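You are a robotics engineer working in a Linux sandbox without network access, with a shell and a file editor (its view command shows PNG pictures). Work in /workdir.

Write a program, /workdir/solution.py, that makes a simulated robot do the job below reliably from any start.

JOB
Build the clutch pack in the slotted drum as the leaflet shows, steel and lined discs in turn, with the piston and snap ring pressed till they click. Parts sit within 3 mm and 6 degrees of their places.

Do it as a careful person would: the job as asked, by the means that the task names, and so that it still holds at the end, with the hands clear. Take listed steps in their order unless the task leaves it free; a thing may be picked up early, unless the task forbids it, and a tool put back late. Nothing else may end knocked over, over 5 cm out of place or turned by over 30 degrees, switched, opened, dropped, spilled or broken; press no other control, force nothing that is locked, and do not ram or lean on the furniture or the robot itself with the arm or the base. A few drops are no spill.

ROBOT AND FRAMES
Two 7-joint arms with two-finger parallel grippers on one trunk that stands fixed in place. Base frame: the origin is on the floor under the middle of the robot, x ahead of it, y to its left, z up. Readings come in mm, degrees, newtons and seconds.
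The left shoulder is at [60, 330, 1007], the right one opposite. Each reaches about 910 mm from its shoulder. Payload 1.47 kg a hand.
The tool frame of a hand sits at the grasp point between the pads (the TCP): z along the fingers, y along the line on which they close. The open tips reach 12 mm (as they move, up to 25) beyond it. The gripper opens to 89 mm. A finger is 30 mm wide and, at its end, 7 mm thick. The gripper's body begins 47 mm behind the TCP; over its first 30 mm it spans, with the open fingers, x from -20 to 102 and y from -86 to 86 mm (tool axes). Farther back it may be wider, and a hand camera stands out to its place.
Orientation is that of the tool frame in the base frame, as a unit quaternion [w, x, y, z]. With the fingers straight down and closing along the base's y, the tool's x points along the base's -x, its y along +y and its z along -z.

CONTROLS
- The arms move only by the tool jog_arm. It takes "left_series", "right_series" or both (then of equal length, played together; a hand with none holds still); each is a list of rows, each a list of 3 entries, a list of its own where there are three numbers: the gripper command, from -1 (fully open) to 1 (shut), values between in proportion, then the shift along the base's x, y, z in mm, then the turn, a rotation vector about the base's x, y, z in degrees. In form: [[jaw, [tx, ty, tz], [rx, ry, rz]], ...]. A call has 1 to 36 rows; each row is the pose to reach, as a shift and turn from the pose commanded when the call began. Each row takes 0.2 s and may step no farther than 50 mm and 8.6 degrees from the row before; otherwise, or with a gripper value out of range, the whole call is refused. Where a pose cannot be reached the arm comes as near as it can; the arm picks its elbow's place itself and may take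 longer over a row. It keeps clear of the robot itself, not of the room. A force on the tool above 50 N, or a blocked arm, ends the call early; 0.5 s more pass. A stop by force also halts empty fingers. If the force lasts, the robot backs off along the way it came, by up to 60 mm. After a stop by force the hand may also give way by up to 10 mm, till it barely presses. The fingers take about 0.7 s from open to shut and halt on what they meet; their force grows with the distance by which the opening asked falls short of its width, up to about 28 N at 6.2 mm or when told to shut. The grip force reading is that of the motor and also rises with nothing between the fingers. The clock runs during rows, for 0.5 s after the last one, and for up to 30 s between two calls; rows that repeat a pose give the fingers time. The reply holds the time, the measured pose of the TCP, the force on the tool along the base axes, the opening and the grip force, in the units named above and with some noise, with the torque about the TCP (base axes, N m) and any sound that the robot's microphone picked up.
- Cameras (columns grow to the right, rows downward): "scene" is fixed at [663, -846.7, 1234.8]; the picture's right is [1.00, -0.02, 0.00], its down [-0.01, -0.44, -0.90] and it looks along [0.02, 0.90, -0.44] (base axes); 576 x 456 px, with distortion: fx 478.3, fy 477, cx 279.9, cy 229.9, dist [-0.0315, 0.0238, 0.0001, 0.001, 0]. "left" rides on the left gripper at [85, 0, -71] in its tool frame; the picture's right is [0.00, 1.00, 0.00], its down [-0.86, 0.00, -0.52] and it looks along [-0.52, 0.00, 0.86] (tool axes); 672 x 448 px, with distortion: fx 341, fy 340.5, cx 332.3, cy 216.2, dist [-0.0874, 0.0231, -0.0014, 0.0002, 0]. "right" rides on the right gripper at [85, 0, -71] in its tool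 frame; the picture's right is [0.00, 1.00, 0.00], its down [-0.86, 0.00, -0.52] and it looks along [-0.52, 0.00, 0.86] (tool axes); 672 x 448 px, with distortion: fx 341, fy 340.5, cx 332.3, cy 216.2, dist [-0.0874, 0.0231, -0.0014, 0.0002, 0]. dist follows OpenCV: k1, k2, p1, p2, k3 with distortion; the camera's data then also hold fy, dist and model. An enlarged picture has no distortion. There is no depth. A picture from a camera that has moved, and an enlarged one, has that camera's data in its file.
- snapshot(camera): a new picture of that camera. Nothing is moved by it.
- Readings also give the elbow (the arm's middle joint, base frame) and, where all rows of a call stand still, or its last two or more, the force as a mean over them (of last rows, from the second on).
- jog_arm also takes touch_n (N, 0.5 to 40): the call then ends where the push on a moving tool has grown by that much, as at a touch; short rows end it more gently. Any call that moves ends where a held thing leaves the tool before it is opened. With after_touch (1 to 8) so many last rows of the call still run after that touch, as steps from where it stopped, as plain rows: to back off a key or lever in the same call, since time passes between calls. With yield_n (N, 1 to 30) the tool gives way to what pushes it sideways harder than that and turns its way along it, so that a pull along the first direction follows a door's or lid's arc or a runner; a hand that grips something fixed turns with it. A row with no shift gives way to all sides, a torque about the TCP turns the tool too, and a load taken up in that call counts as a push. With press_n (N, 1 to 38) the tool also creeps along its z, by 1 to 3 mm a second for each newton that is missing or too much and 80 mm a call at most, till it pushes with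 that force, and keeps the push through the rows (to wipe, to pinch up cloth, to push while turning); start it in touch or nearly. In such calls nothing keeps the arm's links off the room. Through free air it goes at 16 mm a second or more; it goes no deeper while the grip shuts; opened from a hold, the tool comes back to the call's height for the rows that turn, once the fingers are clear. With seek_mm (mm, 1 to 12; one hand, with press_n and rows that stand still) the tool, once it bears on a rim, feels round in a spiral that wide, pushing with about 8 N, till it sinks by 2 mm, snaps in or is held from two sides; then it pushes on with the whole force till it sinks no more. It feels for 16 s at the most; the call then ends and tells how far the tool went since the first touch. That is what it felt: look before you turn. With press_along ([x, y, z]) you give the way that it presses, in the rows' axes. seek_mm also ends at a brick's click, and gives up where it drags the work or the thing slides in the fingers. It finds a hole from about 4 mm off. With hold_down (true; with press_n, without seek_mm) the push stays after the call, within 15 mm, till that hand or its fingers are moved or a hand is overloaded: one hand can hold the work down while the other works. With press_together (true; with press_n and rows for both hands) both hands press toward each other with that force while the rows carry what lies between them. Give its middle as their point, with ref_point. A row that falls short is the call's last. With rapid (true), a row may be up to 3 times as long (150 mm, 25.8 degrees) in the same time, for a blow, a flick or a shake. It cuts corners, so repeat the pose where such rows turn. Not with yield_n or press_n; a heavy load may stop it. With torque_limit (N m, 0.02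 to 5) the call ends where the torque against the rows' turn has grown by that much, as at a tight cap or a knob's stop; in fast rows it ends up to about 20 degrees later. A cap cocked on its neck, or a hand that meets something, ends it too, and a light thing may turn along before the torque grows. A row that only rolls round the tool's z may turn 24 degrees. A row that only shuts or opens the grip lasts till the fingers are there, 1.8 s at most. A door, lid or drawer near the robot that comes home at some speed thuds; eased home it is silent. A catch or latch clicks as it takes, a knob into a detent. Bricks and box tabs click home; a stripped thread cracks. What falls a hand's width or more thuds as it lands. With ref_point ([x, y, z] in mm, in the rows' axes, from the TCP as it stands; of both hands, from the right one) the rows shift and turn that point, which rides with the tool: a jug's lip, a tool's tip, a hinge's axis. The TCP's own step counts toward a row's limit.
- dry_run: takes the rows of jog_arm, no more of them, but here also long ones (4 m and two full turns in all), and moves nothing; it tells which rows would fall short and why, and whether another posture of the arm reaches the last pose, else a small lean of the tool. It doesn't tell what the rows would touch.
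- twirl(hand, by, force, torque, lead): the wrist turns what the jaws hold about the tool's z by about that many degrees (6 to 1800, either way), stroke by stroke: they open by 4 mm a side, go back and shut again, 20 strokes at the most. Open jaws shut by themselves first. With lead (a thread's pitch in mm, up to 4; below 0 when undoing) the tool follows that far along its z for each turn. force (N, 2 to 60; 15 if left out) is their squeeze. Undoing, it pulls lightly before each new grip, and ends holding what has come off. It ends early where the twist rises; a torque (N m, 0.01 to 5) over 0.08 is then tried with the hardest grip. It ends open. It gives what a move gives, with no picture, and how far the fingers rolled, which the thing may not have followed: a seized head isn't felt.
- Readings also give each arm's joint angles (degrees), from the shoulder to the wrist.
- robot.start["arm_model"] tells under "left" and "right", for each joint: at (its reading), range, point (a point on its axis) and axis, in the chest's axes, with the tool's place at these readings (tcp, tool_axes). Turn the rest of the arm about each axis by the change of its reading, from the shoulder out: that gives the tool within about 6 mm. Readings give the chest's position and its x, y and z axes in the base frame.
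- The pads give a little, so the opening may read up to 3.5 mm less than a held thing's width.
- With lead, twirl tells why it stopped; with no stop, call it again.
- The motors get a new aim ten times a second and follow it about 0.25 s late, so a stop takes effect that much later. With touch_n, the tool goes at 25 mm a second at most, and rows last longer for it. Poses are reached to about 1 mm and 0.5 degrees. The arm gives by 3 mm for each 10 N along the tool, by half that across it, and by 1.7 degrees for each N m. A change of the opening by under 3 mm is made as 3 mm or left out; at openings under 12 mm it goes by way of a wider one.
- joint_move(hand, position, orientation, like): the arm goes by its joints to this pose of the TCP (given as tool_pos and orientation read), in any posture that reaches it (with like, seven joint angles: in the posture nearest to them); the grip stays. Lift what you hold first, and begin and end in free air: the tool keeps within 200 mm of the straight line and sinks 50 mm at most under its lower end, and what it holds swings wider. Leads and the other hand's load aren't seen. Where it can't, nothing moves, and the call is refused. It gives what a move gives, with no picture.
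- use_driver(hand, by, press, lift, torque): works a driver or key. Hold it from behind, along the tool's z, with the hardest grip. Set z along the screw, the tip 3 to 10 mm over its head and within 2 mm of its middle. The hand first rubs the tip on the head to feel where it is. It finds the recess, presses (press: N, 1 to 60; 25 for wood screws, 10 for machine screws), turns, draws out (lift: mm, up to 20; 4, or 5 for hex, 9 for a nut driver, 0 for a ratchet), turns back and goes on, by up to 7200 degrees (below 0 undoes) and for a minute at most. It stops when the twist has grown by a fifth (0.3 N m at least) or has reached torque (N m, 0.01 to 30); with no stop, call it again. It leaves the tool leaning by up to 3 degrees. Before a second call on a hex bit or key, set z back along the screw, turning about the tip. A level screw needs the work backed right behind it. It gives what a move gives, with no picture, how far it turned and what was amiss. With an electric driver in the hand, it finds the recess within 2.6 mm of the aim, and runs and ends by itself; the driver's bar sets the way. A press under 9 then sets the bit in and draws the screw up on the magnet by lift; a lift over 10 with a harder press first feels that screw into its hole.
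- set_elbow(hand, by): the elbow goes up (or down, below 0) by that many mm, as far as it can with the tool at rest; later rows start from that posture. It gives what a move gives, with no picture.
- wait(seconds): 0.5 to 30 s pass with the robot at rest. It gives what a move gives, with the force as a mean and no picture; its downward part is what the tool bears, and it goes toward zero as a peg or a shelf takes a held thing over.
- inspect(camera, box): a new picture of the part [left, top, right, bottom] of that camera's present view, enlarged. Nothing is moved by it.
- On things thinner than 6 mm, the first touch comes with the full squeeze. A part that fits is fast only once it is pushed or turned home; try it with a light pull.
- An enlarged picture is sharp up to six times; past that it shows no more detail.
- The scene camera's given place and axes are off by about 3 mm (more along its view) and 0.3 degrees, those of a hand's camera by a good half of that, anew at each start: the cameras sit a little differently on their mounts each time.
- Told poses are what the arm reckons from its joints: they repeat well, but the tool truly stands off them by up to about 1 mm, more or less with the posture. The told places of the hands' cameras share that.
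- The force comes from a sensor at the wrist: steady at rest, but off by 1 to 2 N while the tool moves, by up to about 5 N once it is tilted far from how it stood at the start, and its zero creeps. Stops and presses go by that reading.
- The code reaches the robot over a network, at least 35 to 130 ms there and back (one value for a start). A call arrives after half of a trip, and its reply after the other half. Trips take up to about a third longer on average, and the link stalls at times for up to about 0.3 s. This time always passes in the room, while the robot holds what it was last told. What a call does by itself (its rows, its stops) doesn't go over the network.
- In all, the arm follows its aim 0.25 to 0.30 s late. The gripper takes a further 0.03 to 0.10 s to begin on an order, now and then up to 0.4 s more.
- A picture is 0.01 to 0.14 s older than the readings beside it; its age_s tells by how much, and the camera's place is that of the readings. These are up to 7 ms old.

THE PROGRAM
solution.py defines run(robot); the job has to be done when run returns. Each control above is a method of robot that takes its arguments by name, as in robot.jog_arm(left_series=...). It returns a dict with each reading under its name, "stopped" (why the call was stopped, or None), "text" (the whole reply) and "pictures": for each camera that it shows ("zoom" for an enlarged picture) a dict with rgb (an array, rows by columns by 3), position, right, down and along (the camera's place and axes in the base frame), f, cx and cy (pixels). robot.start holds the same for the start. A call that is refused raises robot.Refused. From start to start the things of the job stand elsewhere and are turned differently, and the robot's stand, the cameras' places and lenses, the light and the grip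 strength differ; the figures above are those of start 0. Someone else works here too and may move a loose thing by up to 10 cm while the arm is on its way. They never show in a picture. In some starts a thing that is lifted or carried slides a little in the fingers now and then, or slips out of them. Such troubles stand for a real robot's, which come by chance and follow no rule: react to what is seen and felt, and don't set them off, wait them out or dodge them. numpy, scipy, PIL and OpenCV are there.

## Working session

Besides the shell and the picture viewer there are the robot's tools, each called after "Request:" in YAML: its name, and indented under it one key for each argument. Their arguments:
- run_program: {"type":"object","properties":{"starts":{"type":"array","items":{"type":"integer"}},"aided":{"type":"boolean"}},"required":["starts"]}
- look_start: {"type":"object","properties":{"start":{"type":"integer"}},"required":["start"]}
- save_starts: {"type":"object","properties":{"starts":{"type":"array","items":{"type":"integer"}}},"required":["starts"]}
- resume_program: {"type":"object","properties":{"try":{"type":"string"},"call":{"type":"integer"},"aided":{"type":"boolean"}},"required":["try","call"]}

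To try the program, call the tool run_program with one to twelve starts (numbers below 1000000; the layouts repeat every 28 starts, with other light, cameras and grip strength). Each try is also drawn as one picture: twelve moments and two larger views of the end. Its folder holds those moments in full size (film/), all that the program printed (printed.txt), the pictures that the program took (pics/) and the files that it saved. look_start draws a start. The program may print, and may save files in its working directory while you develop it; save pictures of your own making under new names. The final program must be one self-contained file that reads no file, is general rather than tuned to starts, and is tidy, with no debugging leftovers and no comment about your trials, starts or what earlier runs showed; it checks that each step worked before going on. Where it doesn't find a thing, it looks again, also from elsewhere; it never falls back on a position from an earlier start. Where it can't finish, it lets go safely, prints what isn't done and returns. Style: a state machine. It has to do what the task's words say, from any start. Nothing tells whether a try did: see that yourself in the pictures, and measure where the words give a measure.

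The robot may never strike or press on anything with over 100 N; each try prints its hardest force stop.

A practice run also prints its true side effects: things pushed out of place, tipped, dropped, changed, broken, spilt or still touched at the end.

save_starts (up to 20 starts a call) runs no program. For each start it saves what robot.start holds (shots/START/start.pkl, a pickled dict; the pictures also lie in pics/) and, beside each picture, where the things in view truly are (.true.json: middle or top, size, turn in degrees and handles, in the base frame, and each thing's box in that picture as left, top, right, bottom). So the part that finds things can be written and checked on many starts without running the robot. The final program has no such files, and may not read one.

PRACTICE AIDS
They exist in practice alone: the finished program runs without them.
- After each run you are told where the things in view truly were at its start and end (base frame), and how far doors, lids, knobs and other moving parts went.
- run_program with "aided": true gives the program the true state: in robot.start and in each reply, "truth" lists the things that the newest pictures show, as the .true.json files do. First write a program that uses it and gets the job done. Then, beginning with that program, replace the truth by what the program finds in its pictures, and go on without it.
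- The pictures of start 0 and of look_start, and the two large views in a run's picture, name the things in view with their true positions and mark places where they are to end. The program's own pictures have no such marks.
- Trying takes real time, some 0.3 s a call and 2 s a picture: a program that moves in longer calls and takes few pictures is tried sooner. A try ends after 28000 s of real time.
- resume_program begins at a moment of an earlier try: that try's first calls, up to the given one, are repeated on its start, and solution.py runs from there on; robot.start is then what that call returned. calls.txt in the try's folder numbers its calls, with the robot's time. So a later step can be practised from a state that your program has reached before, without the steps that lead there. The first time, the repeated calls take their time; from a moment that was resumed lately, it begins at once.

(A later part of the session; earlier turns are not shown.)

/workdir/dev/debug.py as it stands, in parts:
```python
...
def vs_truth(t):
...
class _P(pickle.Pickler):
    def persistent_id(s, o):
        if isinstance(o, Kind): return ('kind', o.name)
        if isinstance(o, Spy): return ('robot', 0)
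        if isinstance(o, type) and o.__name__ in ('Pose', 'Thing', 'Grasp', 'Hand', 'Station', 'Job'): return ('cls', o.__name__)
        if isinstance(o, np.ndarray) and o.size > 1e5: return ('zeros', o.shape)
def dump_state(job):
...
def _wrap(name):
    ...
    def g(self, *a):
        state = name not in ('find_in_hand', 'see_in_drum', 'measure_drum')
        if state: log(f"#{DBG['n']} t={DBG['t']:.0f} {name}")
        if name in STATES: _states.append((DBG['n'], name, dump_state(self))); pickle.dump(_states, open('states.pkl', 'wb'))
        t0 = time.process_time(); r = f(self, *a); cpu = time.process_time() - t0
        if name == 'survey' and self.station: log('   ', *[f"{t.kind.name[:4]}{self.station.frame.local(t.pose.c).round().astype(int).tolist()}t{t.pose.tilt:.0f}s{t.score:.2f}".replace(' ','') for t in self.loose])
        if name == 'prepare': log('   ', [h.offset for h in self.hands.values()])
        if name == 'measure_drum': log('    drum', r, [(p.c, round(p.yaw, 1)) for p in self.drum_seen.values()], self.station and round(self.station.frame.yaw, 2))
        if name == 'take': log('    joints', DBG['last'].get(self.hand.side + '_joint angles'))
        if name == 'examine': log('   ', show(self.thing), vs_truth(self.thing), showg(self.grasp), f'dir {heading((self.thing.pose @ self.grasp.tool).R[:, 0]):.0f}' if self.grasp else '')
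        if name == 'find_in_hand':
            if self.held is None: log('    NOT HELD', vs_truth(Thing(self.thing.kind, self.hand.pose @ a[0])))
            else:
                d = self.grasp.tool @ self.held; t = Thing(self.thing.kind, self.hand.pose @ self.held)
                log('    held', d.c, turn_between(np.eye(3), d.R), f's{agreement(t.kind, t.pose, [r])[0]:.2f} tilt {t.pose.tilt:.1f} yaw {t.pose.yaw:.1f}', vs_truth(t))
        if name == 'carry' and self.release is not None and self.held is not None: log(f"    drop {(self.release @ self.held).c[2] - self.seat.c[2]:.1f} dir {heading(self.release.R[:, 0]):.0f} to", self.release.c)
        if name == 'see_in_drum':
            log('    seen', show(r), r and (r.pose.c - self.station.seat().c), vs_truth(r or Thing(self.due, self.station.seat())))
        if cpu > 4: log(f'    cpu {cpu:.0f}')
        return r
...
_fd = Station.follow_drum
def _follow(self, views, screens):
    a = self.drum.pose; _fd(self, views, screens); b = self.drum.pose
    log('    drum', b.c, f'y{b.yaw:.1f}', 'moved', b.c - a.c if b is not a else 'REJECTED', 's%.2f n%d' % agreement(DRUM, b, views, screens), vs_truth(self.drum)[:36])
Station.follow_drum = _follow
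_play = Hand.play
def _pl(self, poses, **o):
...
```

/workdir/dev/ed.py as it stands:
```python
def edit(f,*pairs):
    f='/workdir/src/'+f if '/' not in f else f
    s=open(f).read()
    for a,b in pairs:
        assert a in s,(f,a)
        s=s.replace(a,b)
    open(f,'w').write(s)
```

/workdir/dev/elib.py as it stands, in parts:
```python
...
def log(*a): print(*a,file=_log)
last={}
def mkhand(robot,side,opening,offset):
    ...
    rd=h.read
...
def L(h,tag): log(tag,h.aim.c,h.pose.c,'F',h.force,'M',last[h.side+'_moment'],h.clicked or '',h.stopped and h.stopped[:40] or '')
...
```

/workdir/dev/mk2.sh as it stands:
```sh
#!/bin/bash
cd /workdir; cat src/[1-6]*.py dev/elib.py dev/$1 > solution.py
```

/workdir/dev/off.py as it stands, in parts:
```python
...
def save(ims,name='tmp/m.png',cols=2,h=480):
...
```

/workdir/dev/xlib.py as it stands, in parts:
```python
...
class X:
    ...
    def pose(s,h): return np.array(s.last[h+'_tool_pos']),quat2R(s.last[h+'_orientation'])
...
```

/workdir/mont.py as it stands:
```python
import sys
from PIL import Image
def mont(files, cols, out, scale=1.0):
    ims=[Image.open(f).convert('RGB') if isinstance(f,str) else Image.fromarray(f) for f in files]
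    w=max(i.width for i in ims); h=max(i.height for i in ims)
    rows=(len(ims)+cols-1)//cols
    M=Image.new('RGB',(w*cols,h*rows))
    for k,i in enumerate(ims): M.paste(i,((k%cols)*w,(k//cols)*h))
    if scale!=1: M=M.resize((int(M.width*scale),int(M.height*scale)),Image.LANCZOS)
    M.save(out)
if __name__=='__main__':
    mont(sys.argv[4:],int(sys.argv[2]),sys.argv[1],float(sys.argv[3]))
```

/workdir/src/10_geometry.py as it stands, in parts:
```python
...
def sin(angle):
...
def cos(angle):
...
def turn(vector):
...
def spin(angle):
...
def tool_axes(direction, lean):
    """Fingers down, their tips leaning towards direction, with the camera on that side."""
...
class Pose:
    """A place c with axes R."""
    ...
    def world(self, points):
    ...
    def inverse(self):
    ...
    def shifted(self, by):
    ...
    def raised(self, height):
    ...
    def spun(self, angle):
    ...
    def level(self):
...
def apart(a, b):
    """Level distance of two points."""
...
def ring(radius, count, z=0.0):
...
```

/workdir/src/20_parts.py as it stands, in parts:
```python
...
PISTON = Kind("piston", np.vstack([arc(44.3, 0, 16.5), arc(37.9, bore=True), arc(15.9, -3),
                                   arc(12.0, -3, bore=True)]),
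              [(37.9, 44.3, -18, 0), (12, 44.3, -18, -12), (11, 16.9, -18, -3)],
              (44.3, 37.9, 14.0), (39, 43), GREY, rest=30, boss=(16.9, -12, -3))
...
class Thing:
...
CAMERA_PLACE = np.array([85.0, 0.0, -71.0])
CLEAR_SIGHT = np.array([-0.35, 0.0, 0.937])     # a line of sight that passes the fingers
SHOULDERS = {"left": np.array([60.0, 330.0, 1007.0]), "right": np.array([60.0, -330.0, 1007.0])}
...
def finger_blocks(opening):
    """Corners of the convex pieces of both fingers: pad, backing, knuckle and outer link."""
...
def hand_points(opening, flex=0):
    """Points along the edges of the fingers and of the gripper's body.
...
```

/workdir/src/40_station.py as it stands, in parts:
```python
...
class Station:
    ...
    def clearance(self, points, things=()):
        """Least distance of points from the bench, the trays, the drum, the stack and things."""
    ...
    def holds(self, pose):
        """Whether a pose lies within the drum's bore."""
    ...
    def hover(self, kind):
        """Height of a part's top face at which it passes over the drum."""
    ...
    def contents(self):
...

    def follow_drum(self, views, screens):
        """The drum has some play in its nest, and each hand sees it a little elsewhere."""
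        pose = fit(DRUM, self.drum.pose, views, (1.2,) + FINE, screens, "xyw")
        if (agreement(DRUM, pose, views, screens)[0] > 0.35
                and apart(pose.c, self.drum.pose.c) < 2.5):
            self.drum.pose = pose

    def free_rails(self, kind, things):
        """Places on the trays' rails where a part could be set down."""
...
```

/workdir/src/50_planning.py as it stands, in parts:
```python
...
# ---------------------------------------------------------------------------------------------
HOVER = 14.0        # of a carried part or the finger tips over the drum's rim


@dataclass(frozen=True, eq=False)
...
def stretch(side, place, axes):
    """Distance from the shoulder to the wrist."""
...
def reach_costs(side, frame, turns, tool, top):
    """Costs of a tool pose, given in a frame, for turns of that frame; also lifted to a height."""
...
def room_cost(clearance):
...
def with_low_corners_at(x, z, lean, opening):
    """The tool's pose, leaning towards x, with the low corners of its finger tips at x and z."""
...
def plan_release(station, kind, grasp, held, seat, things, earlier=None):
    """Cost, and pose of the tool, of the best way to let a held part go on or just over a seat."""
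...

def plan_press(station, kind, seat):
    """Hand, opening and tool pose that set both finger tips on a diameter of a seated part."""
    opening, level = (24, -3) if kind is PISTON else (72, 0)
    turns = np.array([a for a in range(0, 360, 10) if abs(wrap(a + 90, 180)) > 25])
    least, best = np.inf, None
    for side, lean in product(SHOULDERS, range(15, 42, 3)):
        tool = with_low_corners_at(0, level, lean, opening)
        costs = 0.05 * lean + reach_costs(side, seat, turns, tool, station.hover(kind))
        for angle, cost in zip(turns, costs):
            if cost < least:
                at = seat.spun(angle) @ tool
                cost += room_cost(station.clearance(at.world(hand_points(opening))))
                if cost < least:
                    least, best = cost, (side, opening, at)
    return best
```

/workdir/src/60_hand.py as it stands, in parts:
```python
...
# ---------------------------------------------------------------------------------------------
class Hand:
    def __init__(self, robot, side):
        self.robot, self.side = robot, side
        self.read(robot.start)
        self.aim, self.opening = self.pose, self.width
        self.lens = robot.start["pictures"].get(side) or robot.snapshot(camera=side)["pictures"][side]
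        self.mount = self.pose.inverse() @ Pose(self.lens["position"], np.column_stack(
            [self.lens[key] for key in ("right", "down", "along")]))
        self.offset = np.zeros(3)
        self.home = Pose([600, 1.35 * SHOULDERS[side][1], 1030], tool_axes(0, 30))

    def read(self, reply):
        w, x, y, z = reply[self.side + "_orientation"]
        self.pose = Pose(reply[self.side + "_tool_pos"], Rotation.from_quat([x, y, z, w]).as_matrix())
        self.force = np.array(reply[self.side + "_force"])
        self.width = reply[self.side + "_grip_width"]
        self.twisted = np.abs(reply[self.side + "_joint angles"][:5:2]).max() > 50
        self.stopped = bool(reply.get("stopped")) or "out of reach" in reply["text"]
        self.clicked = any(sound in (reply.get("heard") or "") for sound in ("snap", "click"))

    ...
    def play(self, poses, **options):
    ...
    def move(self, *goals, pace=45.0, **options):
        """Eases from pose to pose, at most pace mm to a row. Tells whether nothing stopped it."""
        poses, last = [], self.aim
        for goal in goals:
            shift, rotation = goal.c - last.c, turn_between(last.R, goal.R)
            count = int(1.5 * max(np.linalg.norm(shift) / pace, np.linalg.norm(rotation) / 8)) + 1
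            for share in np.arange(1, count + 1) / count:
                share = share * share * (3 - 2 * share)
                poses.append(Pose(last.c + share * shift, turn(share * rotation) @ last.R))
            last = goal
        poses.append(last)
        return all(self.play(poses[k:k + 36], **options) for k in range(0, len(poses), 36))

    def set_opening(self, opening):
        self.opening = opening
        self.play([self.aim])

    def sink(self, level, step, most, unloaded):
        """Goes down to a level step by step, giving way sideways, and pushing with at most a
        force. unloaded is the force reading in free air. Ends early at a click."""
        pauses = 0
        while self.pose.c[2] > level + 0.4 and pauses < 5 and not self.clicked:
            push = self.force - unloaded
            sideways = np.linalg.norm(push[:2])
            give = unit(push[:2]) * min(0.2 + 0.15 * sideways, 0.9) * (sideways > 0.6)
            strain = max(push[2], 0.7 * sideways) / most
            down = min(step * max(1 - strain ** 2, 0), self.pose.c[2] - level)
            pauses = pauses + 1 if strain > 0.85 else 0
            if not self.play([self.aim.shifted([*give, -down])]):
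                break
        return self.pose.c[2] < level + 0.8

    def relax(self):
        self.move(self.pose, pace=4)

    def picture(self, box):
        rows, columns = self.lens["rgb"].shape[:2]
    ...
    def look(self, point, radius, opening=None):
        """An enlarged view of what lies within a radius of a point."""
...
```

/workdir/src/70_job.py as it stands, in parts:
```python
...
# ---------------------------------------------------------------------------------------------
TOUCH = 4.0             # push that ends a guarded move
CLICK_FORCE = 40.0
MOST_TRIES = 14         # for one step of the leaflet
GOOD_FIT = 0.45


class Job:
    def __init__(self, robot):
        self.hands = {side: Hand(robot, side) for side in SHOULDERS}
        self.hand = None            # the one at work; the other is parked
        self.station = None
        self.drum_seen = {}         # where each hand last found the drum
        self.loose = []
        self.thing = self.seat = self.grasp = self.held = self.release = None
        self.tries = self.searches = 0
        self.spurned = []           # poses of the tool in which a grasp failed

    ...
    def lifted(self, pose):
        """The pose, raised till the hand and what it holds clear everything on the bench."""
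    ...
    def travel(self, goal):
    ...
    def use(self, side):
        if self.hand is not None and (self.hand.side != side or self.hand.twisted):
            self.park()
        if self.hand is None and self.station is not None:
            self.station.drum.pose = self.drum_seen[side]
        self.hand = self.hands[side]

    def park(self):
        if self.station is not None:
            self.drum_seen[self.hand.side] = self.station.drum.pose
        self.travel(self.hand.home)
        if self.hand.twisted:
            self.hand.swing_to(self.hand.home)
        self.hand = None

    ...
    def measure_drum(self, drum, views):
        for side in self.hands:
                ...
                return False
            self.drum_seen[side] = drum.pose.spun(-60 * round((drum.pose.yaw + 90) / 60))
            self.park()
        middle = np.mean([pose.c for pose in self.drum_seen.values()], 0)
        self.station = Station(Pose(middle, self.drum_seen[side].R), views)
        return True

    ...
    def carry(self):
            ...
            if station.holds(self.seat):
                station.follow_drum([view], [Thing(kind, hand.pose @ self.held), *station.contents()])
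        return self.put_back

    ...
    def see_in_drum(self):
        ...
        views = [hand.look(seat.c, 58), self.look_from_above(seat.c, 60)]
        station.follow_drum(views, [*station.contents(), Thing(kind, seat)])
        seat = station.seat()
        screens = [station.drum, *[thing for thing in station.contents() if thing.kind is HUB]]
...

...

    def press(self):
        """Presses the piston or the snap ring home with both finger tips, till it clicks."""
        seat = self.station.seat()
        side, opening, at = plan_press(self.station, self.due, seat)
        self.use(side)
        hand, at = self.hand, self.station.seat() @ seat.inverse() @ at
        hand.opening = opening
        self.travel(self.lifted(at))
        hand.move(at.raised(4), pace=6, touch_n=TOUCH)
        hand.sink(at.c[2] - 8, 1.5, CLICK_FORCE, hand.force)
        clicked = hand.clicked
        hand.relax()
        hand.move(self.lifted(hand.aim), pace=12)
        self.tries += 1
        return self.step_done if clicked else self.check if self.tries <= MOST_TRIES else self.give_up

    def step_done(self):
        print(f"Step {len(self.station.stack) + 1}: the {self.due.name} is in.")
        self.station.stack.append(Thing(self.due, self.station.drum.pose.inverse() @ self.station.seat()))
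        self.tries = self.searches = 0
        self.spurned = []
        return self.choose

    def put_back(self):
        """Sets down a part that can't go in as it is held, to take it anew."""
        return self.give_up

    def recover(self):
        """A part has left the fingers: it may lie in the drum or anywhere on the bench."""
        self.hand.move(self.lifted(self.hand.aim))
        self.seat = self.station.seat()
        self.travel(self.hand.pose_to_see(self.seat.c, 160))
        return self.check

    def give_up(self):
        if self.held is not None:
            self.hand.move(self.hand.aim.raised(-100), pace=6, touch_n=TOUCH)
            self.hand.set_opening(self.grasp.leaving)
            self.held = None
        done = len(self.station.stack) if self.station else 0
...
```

Request:
resume_program:
  try: "022_start3"
  call: 554
  aided: true

```text
start 3: the program ran to its end; ended at 804 s after 39 calls; force stops 0; side effects: clutch backing is still touched; clutch clip is still touched; clutch hub is still touched; picture: runs/032_start3/film.png
truly, at the start (base frame, mm): return spring pack middle [583.0, -12.0, 766.0], turned -91.0 degrees; needle thrust race middle [590.0, -92.0, 764.0], turned -90.0 degrees; lugged steel disc middle [620.0, 100.0, 763.0], turned -57.0 degrees; lined disc middle [620.0, -192.0, 763.0], turned -89.0 degrees; lugged steel disc middle [756.0, 86.0, 763.0], turned -64.0 degrees; lined disc middle [751.0, -218.0, 763.0], turned -95.0 degrees; lugged steel disc middle [620.0, 230.0, 763.0], turned -54.0 degrees; lined disc middle [620.0, -330.0, 763.0], turned -84.0 degrees; lugged steel disc middle [755.0, 230.0, 763.0], turned -62.0 degrees; lined disc middle [755.0, -330.0, 763.0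], turned -92.0 degrees; thick backing disc middle [619.0, 359.0, 764.0], turned -60.0 degrees; splined hub middle [691.0, -425.0, 770.0], turned -113.0 degrees; apply piston middle [708.0, 385.0, 769.0], turned 135.0 degrees; snap ring middle [617.0, -444.0, 763.0], turned -89.0 degrees; slotted drum middle [745.0, -50.0, 791.0], turned -90.0 degrees
truly, at the end (base frame, mm): lugged steel disc middle [745.0, -50.0, 803.0], turned -30.0 degrees; lined disc middle [745.0, -51.0, 805.0], turned -90.0 degrees; lugged steel disc middle [745.0, -50.0, 798.0], turned -90.0 degrees; lugged steel disc middle [744.0, -51.0, 813.0], turned -90.0 degrees; lined disc middle [744.0, -51.0, 815.0], turned -60.0 degrees; lined disc middle [745.0, -50.0, 810.0], turned -90.0 degrees; thick backing disc middle [744.0, -51.0, 818.0], turned -90.0 degrees; splined hub middle [744.0, -51.0, 814.0], turned -60.0 degrees; apply piston middle [745.0, -51.0, 788.0], turned 87.0 degrees; snap ring middle [734.0, -34.0, 828.0], turned -92.0 degrees; slotted drum middle [745.0, -51.0, 791.0], turned -90.0 degrees; leaflet middle [955.0, -6.0, 883.0], turned -84.0 degrees
```

```bash
cd /workdir && cat runs/032*/log.txt | cut -c1-600
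```

```text
8  825.1 [ 0.59 -0.23  2.92] [-3.2 -1.5  6.7] 72.9 False [([745.0, -50.0, 823.0], 0, -90.0, [822.0, 824.0])] chest axes: [[1.0, 0.0, 0.0002], [0.0, 1.0, 0.0], [-0.0002, 0.0, 1.0]] None
   up [-0.21 -0.53 -6.38] 72.0 [([745.0, -50.0, 823.0], 0, -90.0, [822.0, 824.0])]
12  820.4 [ 4.29 -2.63 -1.78] [ 3.6 -1.9  3.8] 74.1 False [([742.0, -48.0, 826.0], 6, -88.0, [818.0, 833.0])] chest axes: [[1.0, 0.0, 0.0002], [0.0, 1.0, 0.0], [-0.0002, 0.0, 1.0]] None
   up [-3.31  0.77 -7.68] 72.3 [([741.0, -45.0, 827.0], 6, -92.0, [818.0, 835.0])]
16  819.7 [-2.61  4.87 -2.48] [-2.5  1.9  7.2] 69.9 False [([734.0, -37.0, 831.0], 18, -85.0, [812.0, 851.0])] chest axes: [[1.0, 0.0, 0.0004], [0.0, 1.0, 0.0], [-0.0004, 0.0, 1.0]] None
   up [ -4.31   4.57 -11.98] 68.7 [([735.0, -35.0, 829.0], 13, -89.0, [814.0, 844.0])]
20  812.2 [ 1.49 -0.13 -9.98] [ 4.6 -1.3  3.4] 76.8 False [([738.0, -34.0, 832.0], 18, -97.0, [813.0, 851.0])] chest axes: [[1.0, -0.0001, 0.0001], [0.0001, 1.0, 0.0], [-0.0001, 0.0, 1.0]] None
   up [0. 0. 0.] 74.1 [([737.0, -34.0, 829.0], 14, -95.0, [814.0, 844.0])]
24  820.6 [ 4.09  2.67 -1.58] [-2.  -2.5 22.6] 72.9 False [([733.0, -35.0, 828.0], 0, -86.0, [827.0, 829.0])] chest axes: [[1.0, 0.0, 0.0007], [0.0, 1.0, 0.0], [-0.0007, 0.0, 1.0]] None
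   up [  0.89   1.17 -10.68] 68.7 [([733.0, -35.0, 828.0], 0, -86.0, [827.0, 829.0])]
28  818.3 [ 1.39  2.17 -3.88] [-6.8 -2.3 12. ] 75.6 False [([733.0, -35.0, 828.0], 0, -86.0, [827.0, 829.0])] chest axes: [[1.0, 0.0, 0.0008], [0.0, 1.0, 0.0], [-0.0008, 0.0, 1.0]] None
   up [ -3.11   2.77 -13.18] 70.5 [([733.0, -35.0, 828.0], 0, -88.0, [827.0, 830.0])]
34  807.7 [  1.49   0.47 -14.48] [-8.4 -3.4 20. ] 84.0 False [([733.0, -34.0, 828.0], 0, -91.0, [827.0, 830.0])] chest axes: [[1.0, 0.0, 0.0008], [0.0, 1.0, -0.0001], [-0.0008, 0.0001, 1.0]] None
   up [ -3.91  -3.03 -16.38] 68.4 [([734.0, -34.0, 828.0], 0, -92.0, [827.0, 829.0])]
time: 804.4
left_tool_pos: [449.3, 396.1, 1019.8]
left_orientation: [-0.002, 0.985, 0.0, 0.175]
left_force: [-0.2, -0.2, -0.2]
left_moment: [0.04, -0.01, 0.02]
left_grip_width: 88.8
left_finger_force: 0.0
left_joint angles: [1.5, -31.6, -11.2, 143.4, -4.0, 47.8, -7.0]
left_elbow: [-48.9, 343.0, 1284.0]
right_tool_pos: [744.1, -50.7, 838.8]
right_orientation: [-0.065, 0.934, 0.249, 0.246]
right_force: [-4.8, -1.9, 18.7]
right_moment: [0.01, 0.34, 0.05]
right_grip_width: 68.4
right_finger_force: 12.7
right_joint angles: [14.4, 44.7, 9.0, 86.2, -3.4, 20.4, -7.8]
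right_elbow: [293.1, -261.9, 1179.0]
right joints allow a turn about the tool's z of: [220.0, -200.0]
chest position: [-0.7, 0.0, 1006.9]
chest axes: [[1.0, 0.0, 0.0006], [0.0, 1.0, 0.0001], [-0.0006, -0.0001, 1.0]]
```

```bash
cd /workdir && cat > dev/e10.py <<'EOF'
def tr(robot): return [(u['centre'],u['tilt'],u['yaw'],u['foot_top_z']) for u in robot.snapshot(camera='right')['truth'] if 'snap' in u['name']]
def run(robot):
    h=mkhand(robot,'right',0,[-2.6,0.3,2.1]); l=mkhand(robot,'left',89,[1.6,2.3,0.9])
    h.opening=h.width
    h.move(h.aim.raised(30))
    seat=Pose([744.5,-49.7,822.2])
    ax=tool_axes(-75,62); l.move(Pose(seat.c-ax@(CAMERA_PLACE+280*CLEAR_SIGHT),ax))
    w=79; h.set_opening(w)
    at=seat.spun(60) @ with_low_corners_at(-1.5,0,35,w)
    h.move(at.raised(20),at.raised(7))
    for n,f in enumerate((6,9,12,15,18,22,26,30)):
        h.move(at.raised(4.2),pace=3); un=h.force
        h.play([h.aim.shifted(np.array([-0.12,-0.05,-1])*k) for k in np.linspace(0,f,12)]+[h.aim.shifted(np.array([-0.12,-0.05,-1])*f)]*2)
        log(f,f' {h.pose.c[2]-at.c[2]+822.2:.1f}',h.pose.c-at.c,h.force-un,h.width,h.clicked,tr(robot),last.get('stopped'))
        v=[h.look(seat.c,62),l.look(seat.c,62)]
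        for k in (0,1): cv2.imwrite(f'p{n}_{k}.png',v[k].rgb[...,::-1])
        c=h.clicked; z=h.pose.c[2]-at.c[2]
        h.move(at.raised(10),pace=5); log('   up',h.pose.c-h.aim.c,h.width,tr(robot))
        if c or z<0.3: break
EOF
bash dev/mk2.sh e10.py
```

```text
(no output)
```

Request:
resume_program:
  try: "022_start3"
  call: 554
  aided: true

```text
start 3: the program ran to its end; ended at 774 s after 20 calls; force stops 0; side effects: none; picture: runs/033_start3/film.png
truly, at the start (base frame, mm): return spring pack middle [583.0, -12.0, 766.0], turned -91.0 degrees; needle thrust race middle [590.0, -92.0, 764.0], turned -90.0 degrees; lugged steel disc middle [620.0, 100.0, 763.0], turned -57.0 degrees; lined disc middle [620.0, -192.0, 763.0], turned -89.0 degrees; lugged steel disc middle [756.0, 86.0, 763.0], turned -64.0 degrees; lined disc middle [751.0, -218.0, 763.0], turned -95.0 degrees; lugged steel disc middle [620.0, 230.0, 763.0], turned -54.0 degrees; lined disc middle [620.0, -330.0, 763.0], turned -84.0 degrees; lugged steel disc middle [755.0, 230.0, 763.0], turned -62.0 degrees; lined disc middle [755.0, -330.0, 763.0], turned -92.0 degrees; thick backing disc middle [619.0, 359.0, 764.0], turned -60.0 degrees; splined hub middle [691.0, -425.0, 770.0], turned -113.0 degrees; apply piston middle [708.0, 385.0, 769.0], turned 135.0 degrees; snap ring middle [617.0, -444.0, 763.0], turned -89.0 degrees; slotted drum middle [745.0, -50.0, 791.0], turned -90.0 degrees
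truly, at the end (base frame, mm): return spring pack middle [745.0, -50.0, 789.0], turned -88.0 degrees; lugged steel disc middle [745.0, -50.0, 803.0], turned -30.0 degrees; lined disc middle [745.0, -50.0, 805.0], turned -90.0 degrees; lugged steel disc middle [745.0, -50.0, 798.0], turned -90.0 degrees; lined disc middle [745.0, -50.0, 801.0], turned -90.0 degrees; lugged steel disc middle [745.0, -50.0, 813.0], turned -90.0 degrees; lined disc middle [745.0, -50.0, 815.0], turned -60.0 degrees; lugged steel disc middle [745.0, -50.0, 808.0], turned -90.0 degrees; lined disc middle [745.0, -50.0, 810.0], turned -90.0 degrees; thick backing disc middle [745.0, -51.0, 818.0], turned -90.0 degrees; splined hub middle [745.0, -50.0, 814.0], turned -60.0 degrees; apply piston middle [745.0, -50.0, 788.0], turned 87.0 degrees; snap ring middle [738.0, -38.0, 828.0], turned -74.0 degrees; slotted drum middle [745.0, -50.0, 791.0], turned -90.0 degrees; leaflet middle [955.0, -6.0, 883.0], turned -84.0 degrees
```

```bash
cd /workdir && cat runs/033*/log.txt | cut -c1-600; python3 -c "
exec(open('dev/off.py').read())
fs=sorted(glob.glob('runs/033_start3/p?_?.png')); fs=fs[:2]+fs[-4:]
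save([np.uint8(255*(cv2.imread(f)[...,::-1]/255)**0.6) for f in fs],cols=2,h=560)"
```

```text
6  825.4 [ 0.12 -0.83  3.21] [0.3 0.  5.4] 79.5 False [([745.0, -50.0, 823.0], 0, -90.0, [822.0, 825.0])] None
   up [ 0.42 -1.03  0.11] 79.2 [([745.0, -50.0, 823.0], 0, -90.0, [822.0, 824.0])]
9  821.8 [-0.88 -1.23 -0.39] [-0.9  0.2  5.3] 77.7 False [([738.0, -38.0, 828.0], 0, -74.0, [827.0, 829.0])] None
   up [-0.28 -0.53  0.41] 78.9 [([738.0, -38.0, 828.0], 0, -74.0, [827.0, 829.0])]
```

View /workdir/tmp/m.png

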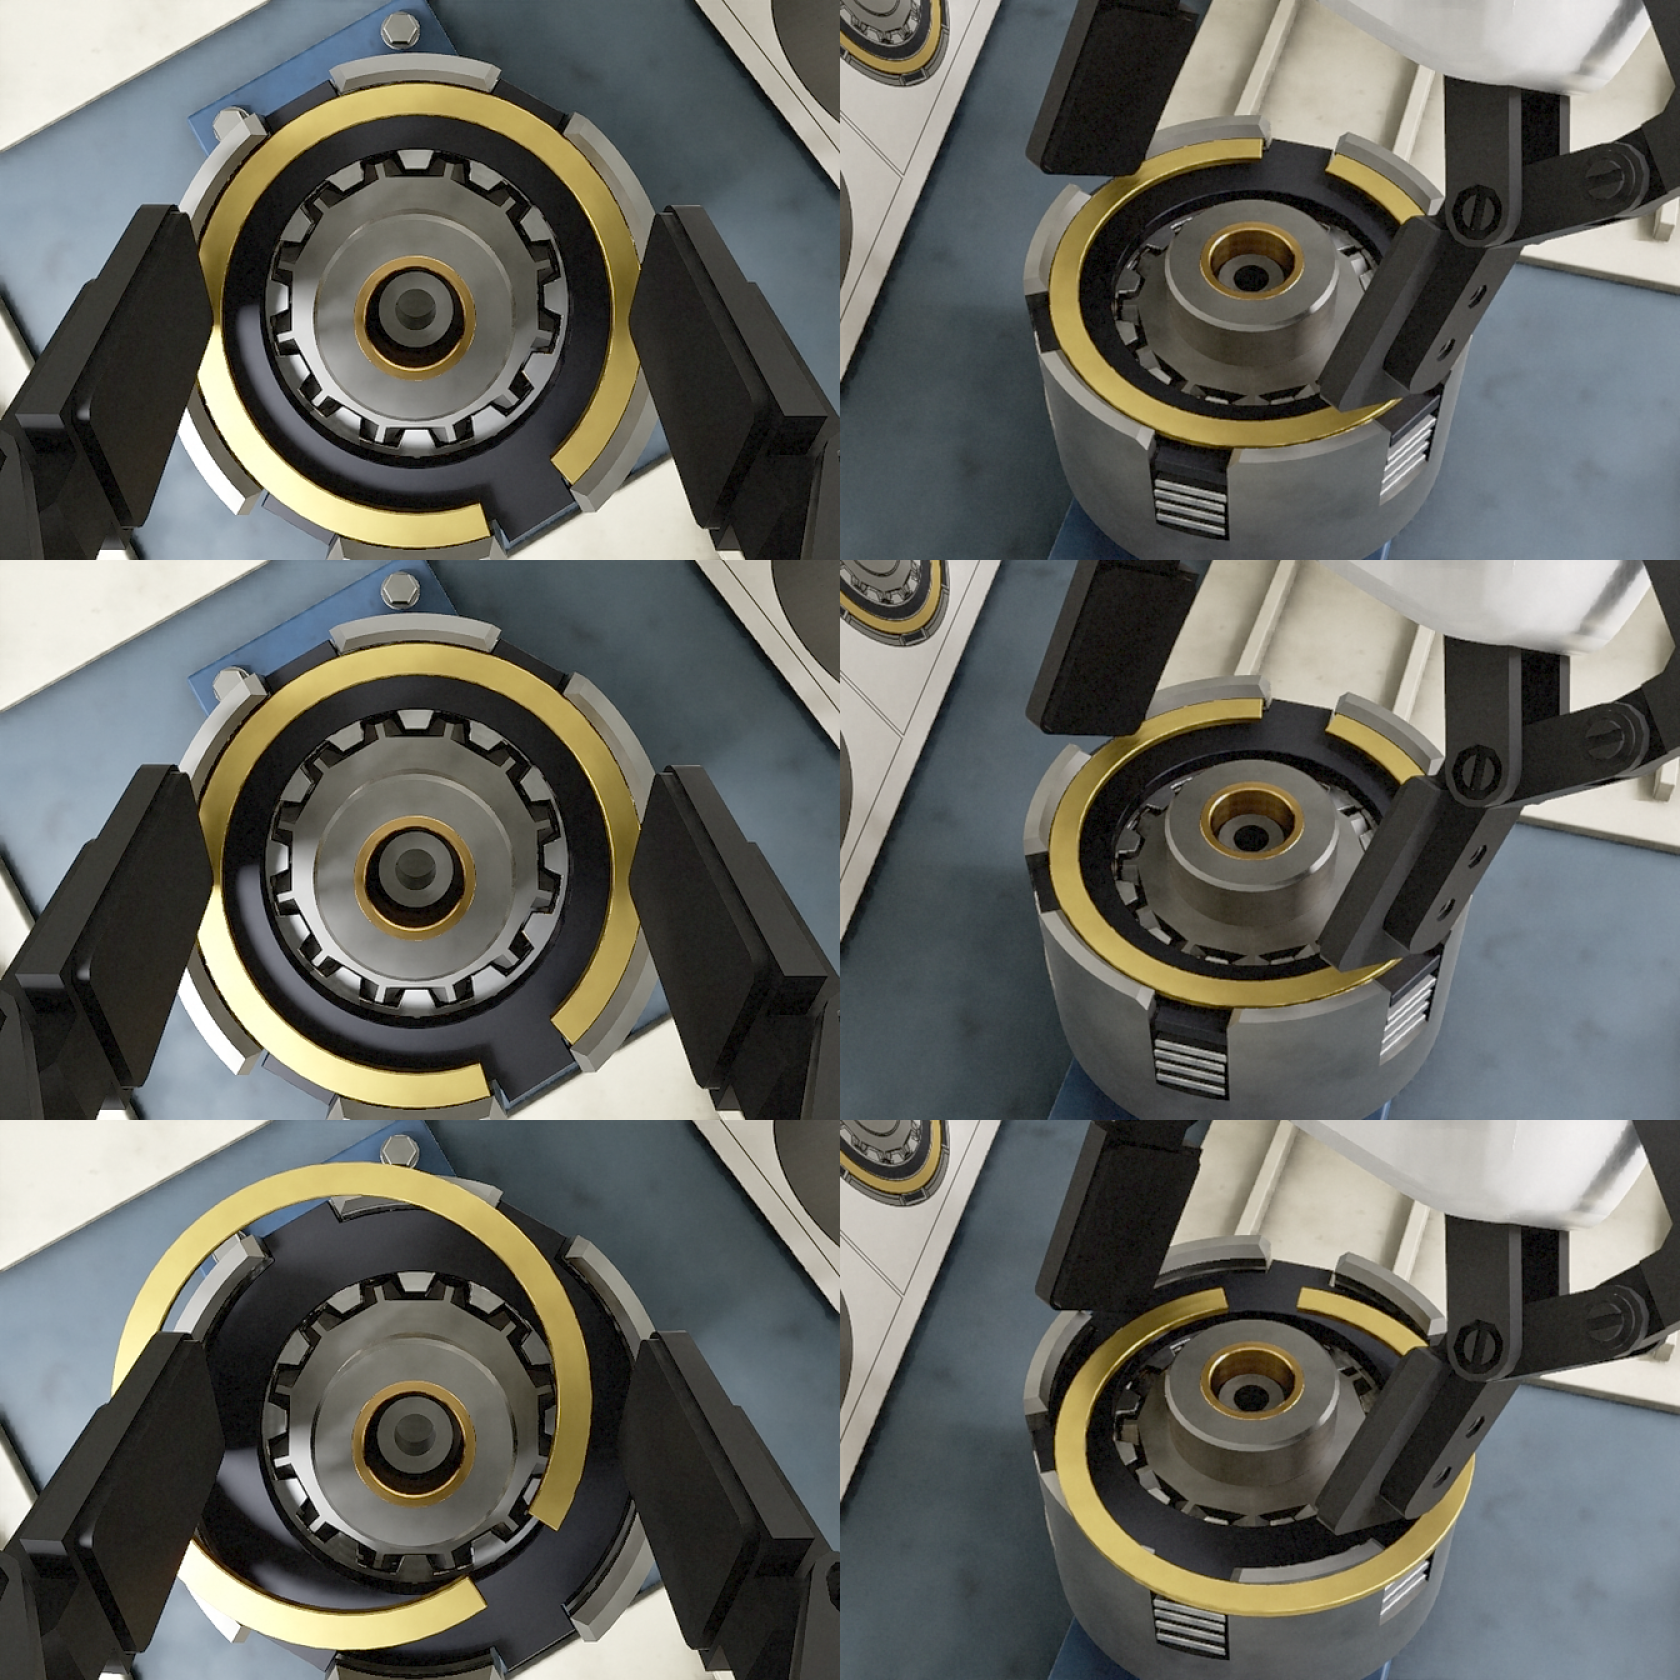

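```bash
cd /workdir && cat > dev/e10.py <<'EOF'
def tr(robot): return [(u['centre'],u['tilt'],u['yaw'],u['foot_top_z']) for u in robot.snapshot(camera='right')['truth'] if 'snap' in u['name']]
def run(robot):
    h=mkhand(robot,'right',0,[-2.6,0.3,2.1]); l=mkhand(robot,'left',0,[1.6,2.3,0.9])
    h.opening=h.width
    h.move(h.aim.raised(30)); h.set_opening(0)
    seats={h:Pose([744.5,-49.7,823.6]),l:Pose([743.9,-50.7,821.7])}
    at={}
    for hand,s in ((h,-1),(l,1)):
        ax=turn([-s*20,0,0])@tool_axes(0,35)
        pts=finger_blocks(0)[0]; pts=np.vstack([pts,pts*[1,-1,1]])@ax.T
        low=pts[np.argmin(pts[:,2])]
        at[hand]=Pose(seats[hand].world(s*41.5*np.array([cos(62),sin(62),0]))-low,ax)
        log(hand.side,ax[:,2],low,at[hand].c,stretch(hand.side,at[hand].c,ax))
        hand.move(at[hand].shifted([0,s*40,30]),at[hand].raised(15),at[hand].raised(5)); L(hand,'over')
    un={k:k.force for k in at}; push={k:np.zeros(3) for k in at}
    for k in range(70):
        hand=min(at,key=lambda a:push[a][2]+0.3*(at[a].c[2]-a.pose.c[2]))
        if push[hand][2]>25 or hand.stopped: break
        step=0.7 if push[hand][2]<2 else 1.5
        hand.play([hand.aim.shifted([*(0.25*push[hand][:2]),-step])])
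        rep=dict(last)
        for a in at: a.read(rep); push[a]=a.force-un[a]
        log(hand.side[0],*[f'{a.pose.c-at[a].c} {push[a]} w{a.width}' for a in at],hand.clicked or '',rep.get('stopped') or '',tr(robot) if k%4==3 else '')
        if hand.clicked: break
    log(tr(robot)); robot.inspect(camera='scene',box=[270,170,390,270])
    for a in at: a.move(at[a].raised(20),pace=5)
    log(tr(robot))
EOF
bash dev/mk2.sh e10.py
```

```text
(no output)
```

Request:
resume_program:
  try: "022_start3"
  call: 554
  aided: true

```text
start 3: the program ran to its end; ended at 790 s after 48 calls; force stops 0; side effects: none; picture: runs/034_start3/film.png
truly, at the start (base frame, mm): return spring pack middle [583.0, -12.0, 766.0], turned -91.0 degrees; needle thrust race middle [590.0, -92.0, 764.0], turned -90.0 degrees; lugged steel disc middle [620.0, 100.0, 763.0], turned -57.0 degrees; lined disc middle [620.0, -192.0, 763.0], turned -89.0 degrees; lugged steel disc middle [756.0, 86.0, 763.0], turned -64.0 degrees; lined disc middle [751.0, -218.0, 763.0], turned -95.0 degrees; lugged steel disc middle [620.0, 230.0, 763.0], turned -54.0 degrees; lined disc middle [620.0, -330.0, 763.0], turned -84.0 degrees; lugged steel disc middle [755.0, 230.0, 763.0], turned -62.0 degrees; lined disc middle [755.0, -330.0, 763.0], turned -92.0 degrees; thick backing disc middle [619.0, 359.0, 764.0], turned -60.0 degrees; splined hub middle [691.0, -425.0, 770.0], turned -113.0 degrees; apply piston middle [708.0, 385.0, 769.0], turned 135.0 degrees; snap ring middle [617.0, -444.0, 763.0], turned -89.0 degrees; slotted drum middle [745.0, -50.0, 791.0], turned -90.0 degrees
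truly, at the end (base frame, mm): lugged steel disc middle [745.0, -50.0, 803.0], turned -30.0 degrees; lugged steel disc middle [745.0, -50.0, 798.0], turned -90.0 degrees; lugged steel disc middle [745.0, -50.0, 813.0], turned -90.0 degrees; lined disc middle [745.0, -50.0, 815.0], turned -60.0 degrees; lugged steel disc middle [745.0, -50.0, 808.0], turned -90.0 degrees; lined disc middle [745.0, -50.0, 810.0], turned -90.0 degrees; thick backing disc middle [745.0, -51.0, 818.0], turned -89.0 degrees; splined hub middle [745.0, -50.0, 814.0], turned -60.0 degrees; apply piston middle [745.0, -50.0, 788.0], turned 87.0 degrees; snap ring middle [745.0, -50.0, 822.0], turned -90.0 degrees; slotted drum middle [745.0, -50.0, 791.0], turned -90.0 degrees; leaflet middle [955.0, -6.0, 883.0], turned -84.0 degrees
```

```bash
cd /workdir && cat runs/034*/log.txt | cut -c1-250 | sed 's/  */ /g'
```

```text
right [ 0.57 0.28 -0.77] [ 1.6 2.87 -29.22] [723.41 -89.21 852.82] 490.5269211394704
over [723.41 -89.21 857.82] [723.4 -89.6 857.9] F [ 0.3 -0.4 1.1] M [0.0, 0.13, 0.04] 
left [ 0.57 -0.28 -0.77] [ 1.6 -2.87 -29.22] [761.78 -11.19 850.92] 564.3366390066108
over [761.78 -11.19 855.92] [761.5 -11.3 855.6] F [ 0.3 -0.3 0.1] M [0.08, 0.06, 0.03] 
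r [-0.11 -0.79 4.08] [ 0.2 0. -0.2] w0.0 [-0.38 -0.01 4.88] [-0.1 -0.1 0. ] w0.0 
l [-0.11 -0.79 4.08] [ 0. 0.1 -0.3] w0.0 [-0.18 0.09 4.08] [-0.2 -0.2 -0.1] w0.0 
r [-0.31 -0.59 2.98] [ 0. 0. -0.1] w0.0 [-0.18 0.09 4.18] [-0.1 -0.2 -0.1] w0.0 
l [-0.31 -0.59 2.98] [ 0. 0. -0.2] w0.0 [-0.28 0.19 3.18] [-0.1 -0.2 -0.3] w0.0 [([745.0, -50.0, 823.0], 0, -90.0, [822.0, 824.0])]
l [-0.31 -0.59 2.98] [ 0.1 0.1 -0.2] w0.0 [-0.28 0.19 3.28] [-0.2 -0.2 -0.1] w0.0 
r [-0.31 -0.59 2.98] [ 0.3 0.1 -0.2] w0.0 [-0.28 0.19 3.28] [-0.2 -0.1 -0.1] w0.0 
r [-0.31 -0.69 2.08] [ 0.2 0. -0.2] w0.0 [-0.28 0.19 3.28] [-0.2 -0.2 -0.2] w0.0 
l [-0.31 -0.69 2.08] [ 0.1 0. -0.3] w0.0 [-0.18 0.09 2.18] [-0.3 -0.1 -0.1] w0.0 [([745.0, -50.0, 823.0], 0, -90.0, [822.0, 824.0])]
r [-0.31 -0.69 1.08] [ 0.1 0.1 -0.1] w0.0 [-0.18 -0.01 2.28] [-0.2 -0.1 -0.1] w0.0 
l [-0.31 -0.69 1.18] [ 0.2 0.1 -0.3] w0.0 [-0.28 -0.11 1.38] [-0.3 -0.2 0.3] w0.0 
r [-0.31 -0.69 1.18] [ 0.2 0.2 -0.1] w0.0 [-0.28 -0.11 1.28] [-0.1 -0.3 0.4] w0.0 
r [-0.21 -0.69 0.88] [ 0.1 -0.1 1.2] w0.0 [-0.28 -0.11 1.28] [ 0. -0.2 0.4] w0.0 [([745.0, -50.0, 823.0], 0, -90.0, [822.0, 824.0])]
l [-0.31 -0.69 0.68] [0.4 0.2 1.5] w0.0 [-0.38 -0.11 1.28] [-0.1 -0.2 0.5] w0.0 
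l [-0.31 -0.69 0.68] [0.6 0.2 1.5] w0.0 [-0.28 -0.21 1.08] [-0.2 -0.2 1.4] w0.0 
l [-0.41 -0.69 0.68] [0.4 0.1 1.7] w0.0 [-0.08 -0.01 0.58] [-0.4 0.9 2.5] w0.0 
r [-0.41 -0.69 0.58] [0.4 0.1 2.1] w0.0 [-0.08 -0.01 0.58] [-0.3 0.8 2.5] w0.0 [([745.0, -50.0, 823.0], 0, -90.0, [822.0, 824.0])]
r [-0.21 -0.79 0.08] [-1.7 -0.5 4.3] w0.0 [0.02 0.09 0.68] [0.1 0.9 2.5] w0.0 
l [-0.01 -0.79 0.08] [-1.3 -0.4 4.1] w0.0 [0.12 0.09 0.38] [-0.9 0.4 3.3] w0.0 
l [ 0.09 -0.69 0.18] [-1.3 -0.3 4. ] w0.0 [0.22 0.19 0.08] [-1.4 1.5 4.4] w0.0 
r [-0.01 -0.69 -0.02] [-1.1 -0.6 5.5] w0.0 [0.22 0.19 0.18] [-1.2 1.5 4.2] w0.0 [([745.0, -50.0, 823.0], 0, -90.0, [822.0, 824.0])]
l [-0.01 -0.59 -0.02] [-1.1 -0.5 5.3] w0.0 [ 0.32 0.19 -0.02] [-0.1 0.1 4.9] w0.0 
l [ 0.09 -0.59 -0.02] [-1.1 -0.4 5.4] w0.0 [ 0.32 0.29 -0.32] [-0.9 0.4 6.6] w0.0 
r [ 0.09 -0.49 -0.12] [-1.6 -0.9 6.3] w0.0 [ 0.32 0.29 -0.32] [-0.8 0.3 6.6] w0.0 
r [-0.11 -0.49 -0.22] [0.4 0. 6.8] w0.0 [ 0.32 0.29 -0.32] [-0.9 0.4 6.6] w0.0 [([745.0, -50.0, 823.0], 0, -90.0, [822.0, 824.0])]
l [-0.21 -0.49 -0.22] [0.1 0. 7. ] w0.0 [ 0.32 0.29 -0.52] [-1.6 0.4 7.8] w0.0 
r [ 0.09 -0.39 -0.62] [-2.1 -0.6 9.4] w0.0 [ 0.42 0.29 -0.42] [-1.2 0.4 7.6] w0.0 
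l [ 0.09 -0.39 -0.52] [-2.5 -0.7 9.3] w0.0 [ 0.32 0.39 -0.52] [-2.3 0.9 9. ] w0.0 
l [ 0.09 -0.39 -0.52] [-1.9 -0.6 9.3] w0.0 [ 0.22 0.49 -0.72] [-1.1 0.4 9.9] w0.0 [([745.0, -50.0, 823.0], 0, -90.0, [822.0, 824.0])]
r [-0.01 -0.39 -0.62] [-1.1 -0.9 10.1] w0.0 [ 0.22 0.49 -0.72] [-1. 0.4 10.1] w0.0 
r [-0.41 -0.39 -1.52] [-2.4 -1.1 11.6] w0.0 [-0.18 0.39 -1.42] [-1.3 0.5 9.5] w0.0 True 
[([745.0, -50.0, 822.0], 0, -90.0, [821.0, 823.0])]
[([745.0, -50.0, 822.0], 0, -90.0, [821.0, 823.0])]
```

```bash
cd /workdir && cat > /tmp/p.py <<'EOF'
exec(open('dev/ed.py').read())
s=open('src/50_planning.py').read()
s=s[:s.index('def plan_press')]+'''def plan_piston_press(station):
    """Hand and tool pose that set both finger tips on the piston's boss, astride the post."""
    seat, turns = station.seat(), np.arange(0, 360, 10)
    least, best = np.inf, {}
    for side, lean in product(SHOULDERS, range(15, 42, 3)):
        tool = with_low_corners_at(0, PISTON.boss[2], lean, ASTRIDE)
        costs = 0.05 * lean + reach_costs(side, seat, turns, tool, station.hover(PISTON))
        for angle, cost in zip(turns, costs):
            if cost < least:
                at = seat.spun(angle) @ tool
                cost += room_cost(station.clearance(at.world(hand_points(ASTRIDE))))
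                if cost < least:
                    least, best = cost, {side: at}
    return best


def plan_ring_press(station):
    """Poses of both hands, leaning apart, with a corner of their shut fingers on the snap ring.

    The ring tips up unless it is pushed at both ends of a diameter; that one misses its gap.
    """
    poses = {}
    for side, sign in (("left", 1), ("right", -1)):
        axes = station.frame.R @ turn([-20 * sign, 0, 0]) @ tool_axes(0, 35)
        corner = min(hand_points(0) @ axes.T, key=lambda point: point[2])
        poses[side] = Pose(station.seat().world(41.5 * sign * spin(152)[:, 0]) - corner, axes)
    return poses


'''
s=s.replace('''HOVER = 14.0        # of a carried part or the finger tips over the drum's rim
''','''HOVER = 14.0        # of a carried part or the finger tips over the drum's rim
ASTRIDE = 24        # opening at which the fingers pass the drum's post
''')
open('src/50_planning.py','w').write(s)

edit('60_hand.py',
('''        self.offset = np.zeros(3)
''','''        self.offset = np.zeros(3)
        self.drum = None        # where this hand last found the drum
'''),
('''    def read(self, reply):
''','''    def read(self, reply):
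        self.reply = reply
'''),
('''        poses.append(last)
        return all(self.play(poses[k:k + 36], **options) for k in range(0, len(poses), 36))
''','''        poses.append(last)
        if not all(self.play(poses[k:k + 36], **options) for k in range(0, len(poses), 36)):
            return False
        if not options and np.linalg.norm(self.pose.c - last.c) > 1.5 > self.force[2]:
            self.aim = Pose(self.pose.c, last.R)
            self.play([last, last])
        return not self.stopped
'''),
('''    def relax(self):
        self.move(self.pose, pace=4)

''',''),
)
open('src/60_hand.py','a').write('''def press_till_click(hands, levels):
    """Pushes down step by step, always with the hand that bears least, but not past a level."""
    unloaded = {hand: hand.force for hand in hands}
    for _ in range(50 * len(hands)):
        pushes = {hand: hand.force - unloaded[hand] for hand in hands}
        hand = min(hands, key=lambda h: pushes[h][2] - 0.3 * (h.pose.c[2] - levels[h]))
        push = pushes[hand]
        if sum(pushes.values())[2] > CLICK_FORCE or hand.pose.c[2] < levels[hand]:
            break
        hand.opening = hand.width       # or the jaws would shut against the load that splays them
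        hand.play([hand.aim.shifted([*(0.25 * push[:2]), -0.8 if push[2] < 2 else -1.5])])
        if hand.clicked or hand.stopped:
            break
        for other in hands:
            other.read(hand.reply)
    return hand.clicked


''')
edit('60_hand.py',('class Hand:','''TOUCH = 4.0             # push that ends a guarded move
CLICK_FORCE = 42.0


class Hand:'''),
('''        force. unloaded is the force reading in free air. Ends early at a click."""''','''        force. unloaded is the force reading in free air."""'''),
(' and pauses < 5 and not self.clicked:',' and pauses < 5:'))
s=open('src/70_job.py').read()
a=s.index('    def press(self):'); b=s.index('    def step_done(self):')
s=s[:a]+'''    def press(self):
        """Presses the piston or the snap ring home."""
        station, levels = self.station, {}
        poses = plan_piston_press(station) if self.due is PISTON else plan_ring_press(station)
        planned_for = station.drum.pose
        if self.hand.side not in poses:
            self.park()
        for side in sorted(poses, key=lambda s: self.hands[s] is not self.hand):
            self.hand = hand = self.hands[side]
            at = hand.drum @ planned_for.inverse() @ poses[side]
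            hand.opening = ASTRIDE if self.due is PISTON else 0
            self.travel(self.lifted(at))
            hand.move(at.raised(4), pace=6, touch_n=TOUCH)
            levels[hand] = at.c[2] - 4.5
        clicked = press_till_click(list(levels), levels)
        for hand in levels:
            hand.move(hand.pose.raised(3), pace=4)
        for self.hand in levels:
            self.park()
        self.tries += 1
        if clicked:
            return self.step_done
        return self.recover if self.tries <= MOST_TRIES else self.give_up

'''+s[b:]
open('src/70_job.py','w').write(s)
edit('70_job.py',
('''TOUCH = 4.0             # push that ends a guarded move
CLICK_FORCE = 40.0
''',''),
('''        self.drum_seen = {}         # where each hand last found the drum
''',''),
('''        if self.hand is None and self.station is not None:
            self.station.drum.pose = self.drum_seen[side]
        self.hand = self.hands[side]
''','''        self.hand = self.hands[side]
        if self.station is not None:
            self.station.drum.pose = self.hand.drum
'''),
('''        if self.station is not None:
            self.drum_seen[self.hand.side] = self.station.drum.pose
        self.travel''','''        self.travel'''),
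('''            self.drum_seen[side] = drum.pose.spun(-60 * round((drum.pose.yaw + 90) / 60))
            self.park()
        middle = np.mean([pose.c for pose in self.drum_seen.values()], 0)
        self.station = Station(Pose(middle, self.drum_seen[side].R), views)
''','''            drum.pose = drum.pose.spun(-60 * round((drum.pose.yaw + 90) / 60))
            self.hand.drum = drum.pose
            self.park()
        middle = np.mean([hand.drum.c for hand in self.hands.values()], 0)
        self.station = Station(Pose(middle, drum.pose.R), views)
'''),
('''                station.follow_drum([view], [Thing(kind, hand.pose @ self.held), *station.contents()])
''','''                hand.drum = station.follow_drum([view], Thing(kind, hand.pose @ self.held))
'''),
('''        station.follow_drum(views, [*station.contents(), Thing(kind, seat)])
''','''        hand.drum = station.follow_drum(views, Thing(kind, seat))
'''),
('''        """A part has left the fingers: it may lie in the drum or anywhere on the bench."""
        self.hand.move(self.lifted(self.hand.aim))
''','''        """The part has got away: it may lie in the drum or anywhere on the bench."""
        self.use(self.grasp.side)
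'''),
('''        """Sets down a part that can't go in as it is held, to take it anew."""
        return self.give_up
''','''        """Sets down a part that can't go in as it is held, to take it anew."""
        kind, station = self.thing.kind, self.station
        places = station.free_rails(kind, self.others)
        places.sort(key=lambda place: apart(place.c, self.thing.pose.c))
        for self.seat in [*places, self.thing.pose]:
            self.release = plan_release(station, kind, self.grasp, self.held, self.seat,
                                        self.others)[1]
            if self.release is not None and not station.holds(self.seat):
                break
        else:
            self.release = self.thing.pose @ self.grasp.tool
        self.travel(self.lifted(self.release))
        self.hand.move(self.release, pace=6, touch_n=TOUCH)
        return self.let_go
'''),
)
edit('40_station.py',
('''    def follow_drum(self, views, screens):
        """The drum has some play in its nest, and each hand sees it a little elsewhere."""
''','''    def follow_drum(self, views, part):
        """The drum has some play in its nest, and each hand sees it a little elsewhere."""
        screens = [part, *self.contents()]
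'''),
('''            self.drum.pose = pose
''','''            self.drum.pose = pose
        return self.drum.pose
'''))
edit('/workdir/dev/debug.py',
('''def _follow(self, views, screens):
    a = self.drum.pose; _fd(self, views, screens); b = self.drum.pose
''','''def _follow(self, views, part):
    a = self.drum.pose; b = _fd(self, views, part); screens = [part, *self.contents()]
'''),
('''vs_truth(self.drum)[:36])
''','''vs_truth(self.drum)[:36])
    return b
'''),
("[(p.c, round(p.yaw, 1)) for p in self.drum_seen.values()]","[(h.drum.c, round(h.drum.yaw, 1)) for h in self.hands.values() if h.drum]"),
("        if isinstance(o, np.ndarray) and o.size > 1e5","        if isinstance(o, dict) and 'left_tool_pos' in o: return ('zeros', 1)\n        if isinstance(o, np.ndarray) and o.size > 1e5"),
("        if cpu > 4:","        if name == 'press': log('    pressed', r.__name__)\n        if cpu > 4:"),
)
EOF
tail -c 200 src/60_hand.py | cat -A | tail -4; python3 /tmp/p.py && bash dev/build.sh
```

```text
                break$
        return pose$
$
$
1550 /workdir/solution.py
```

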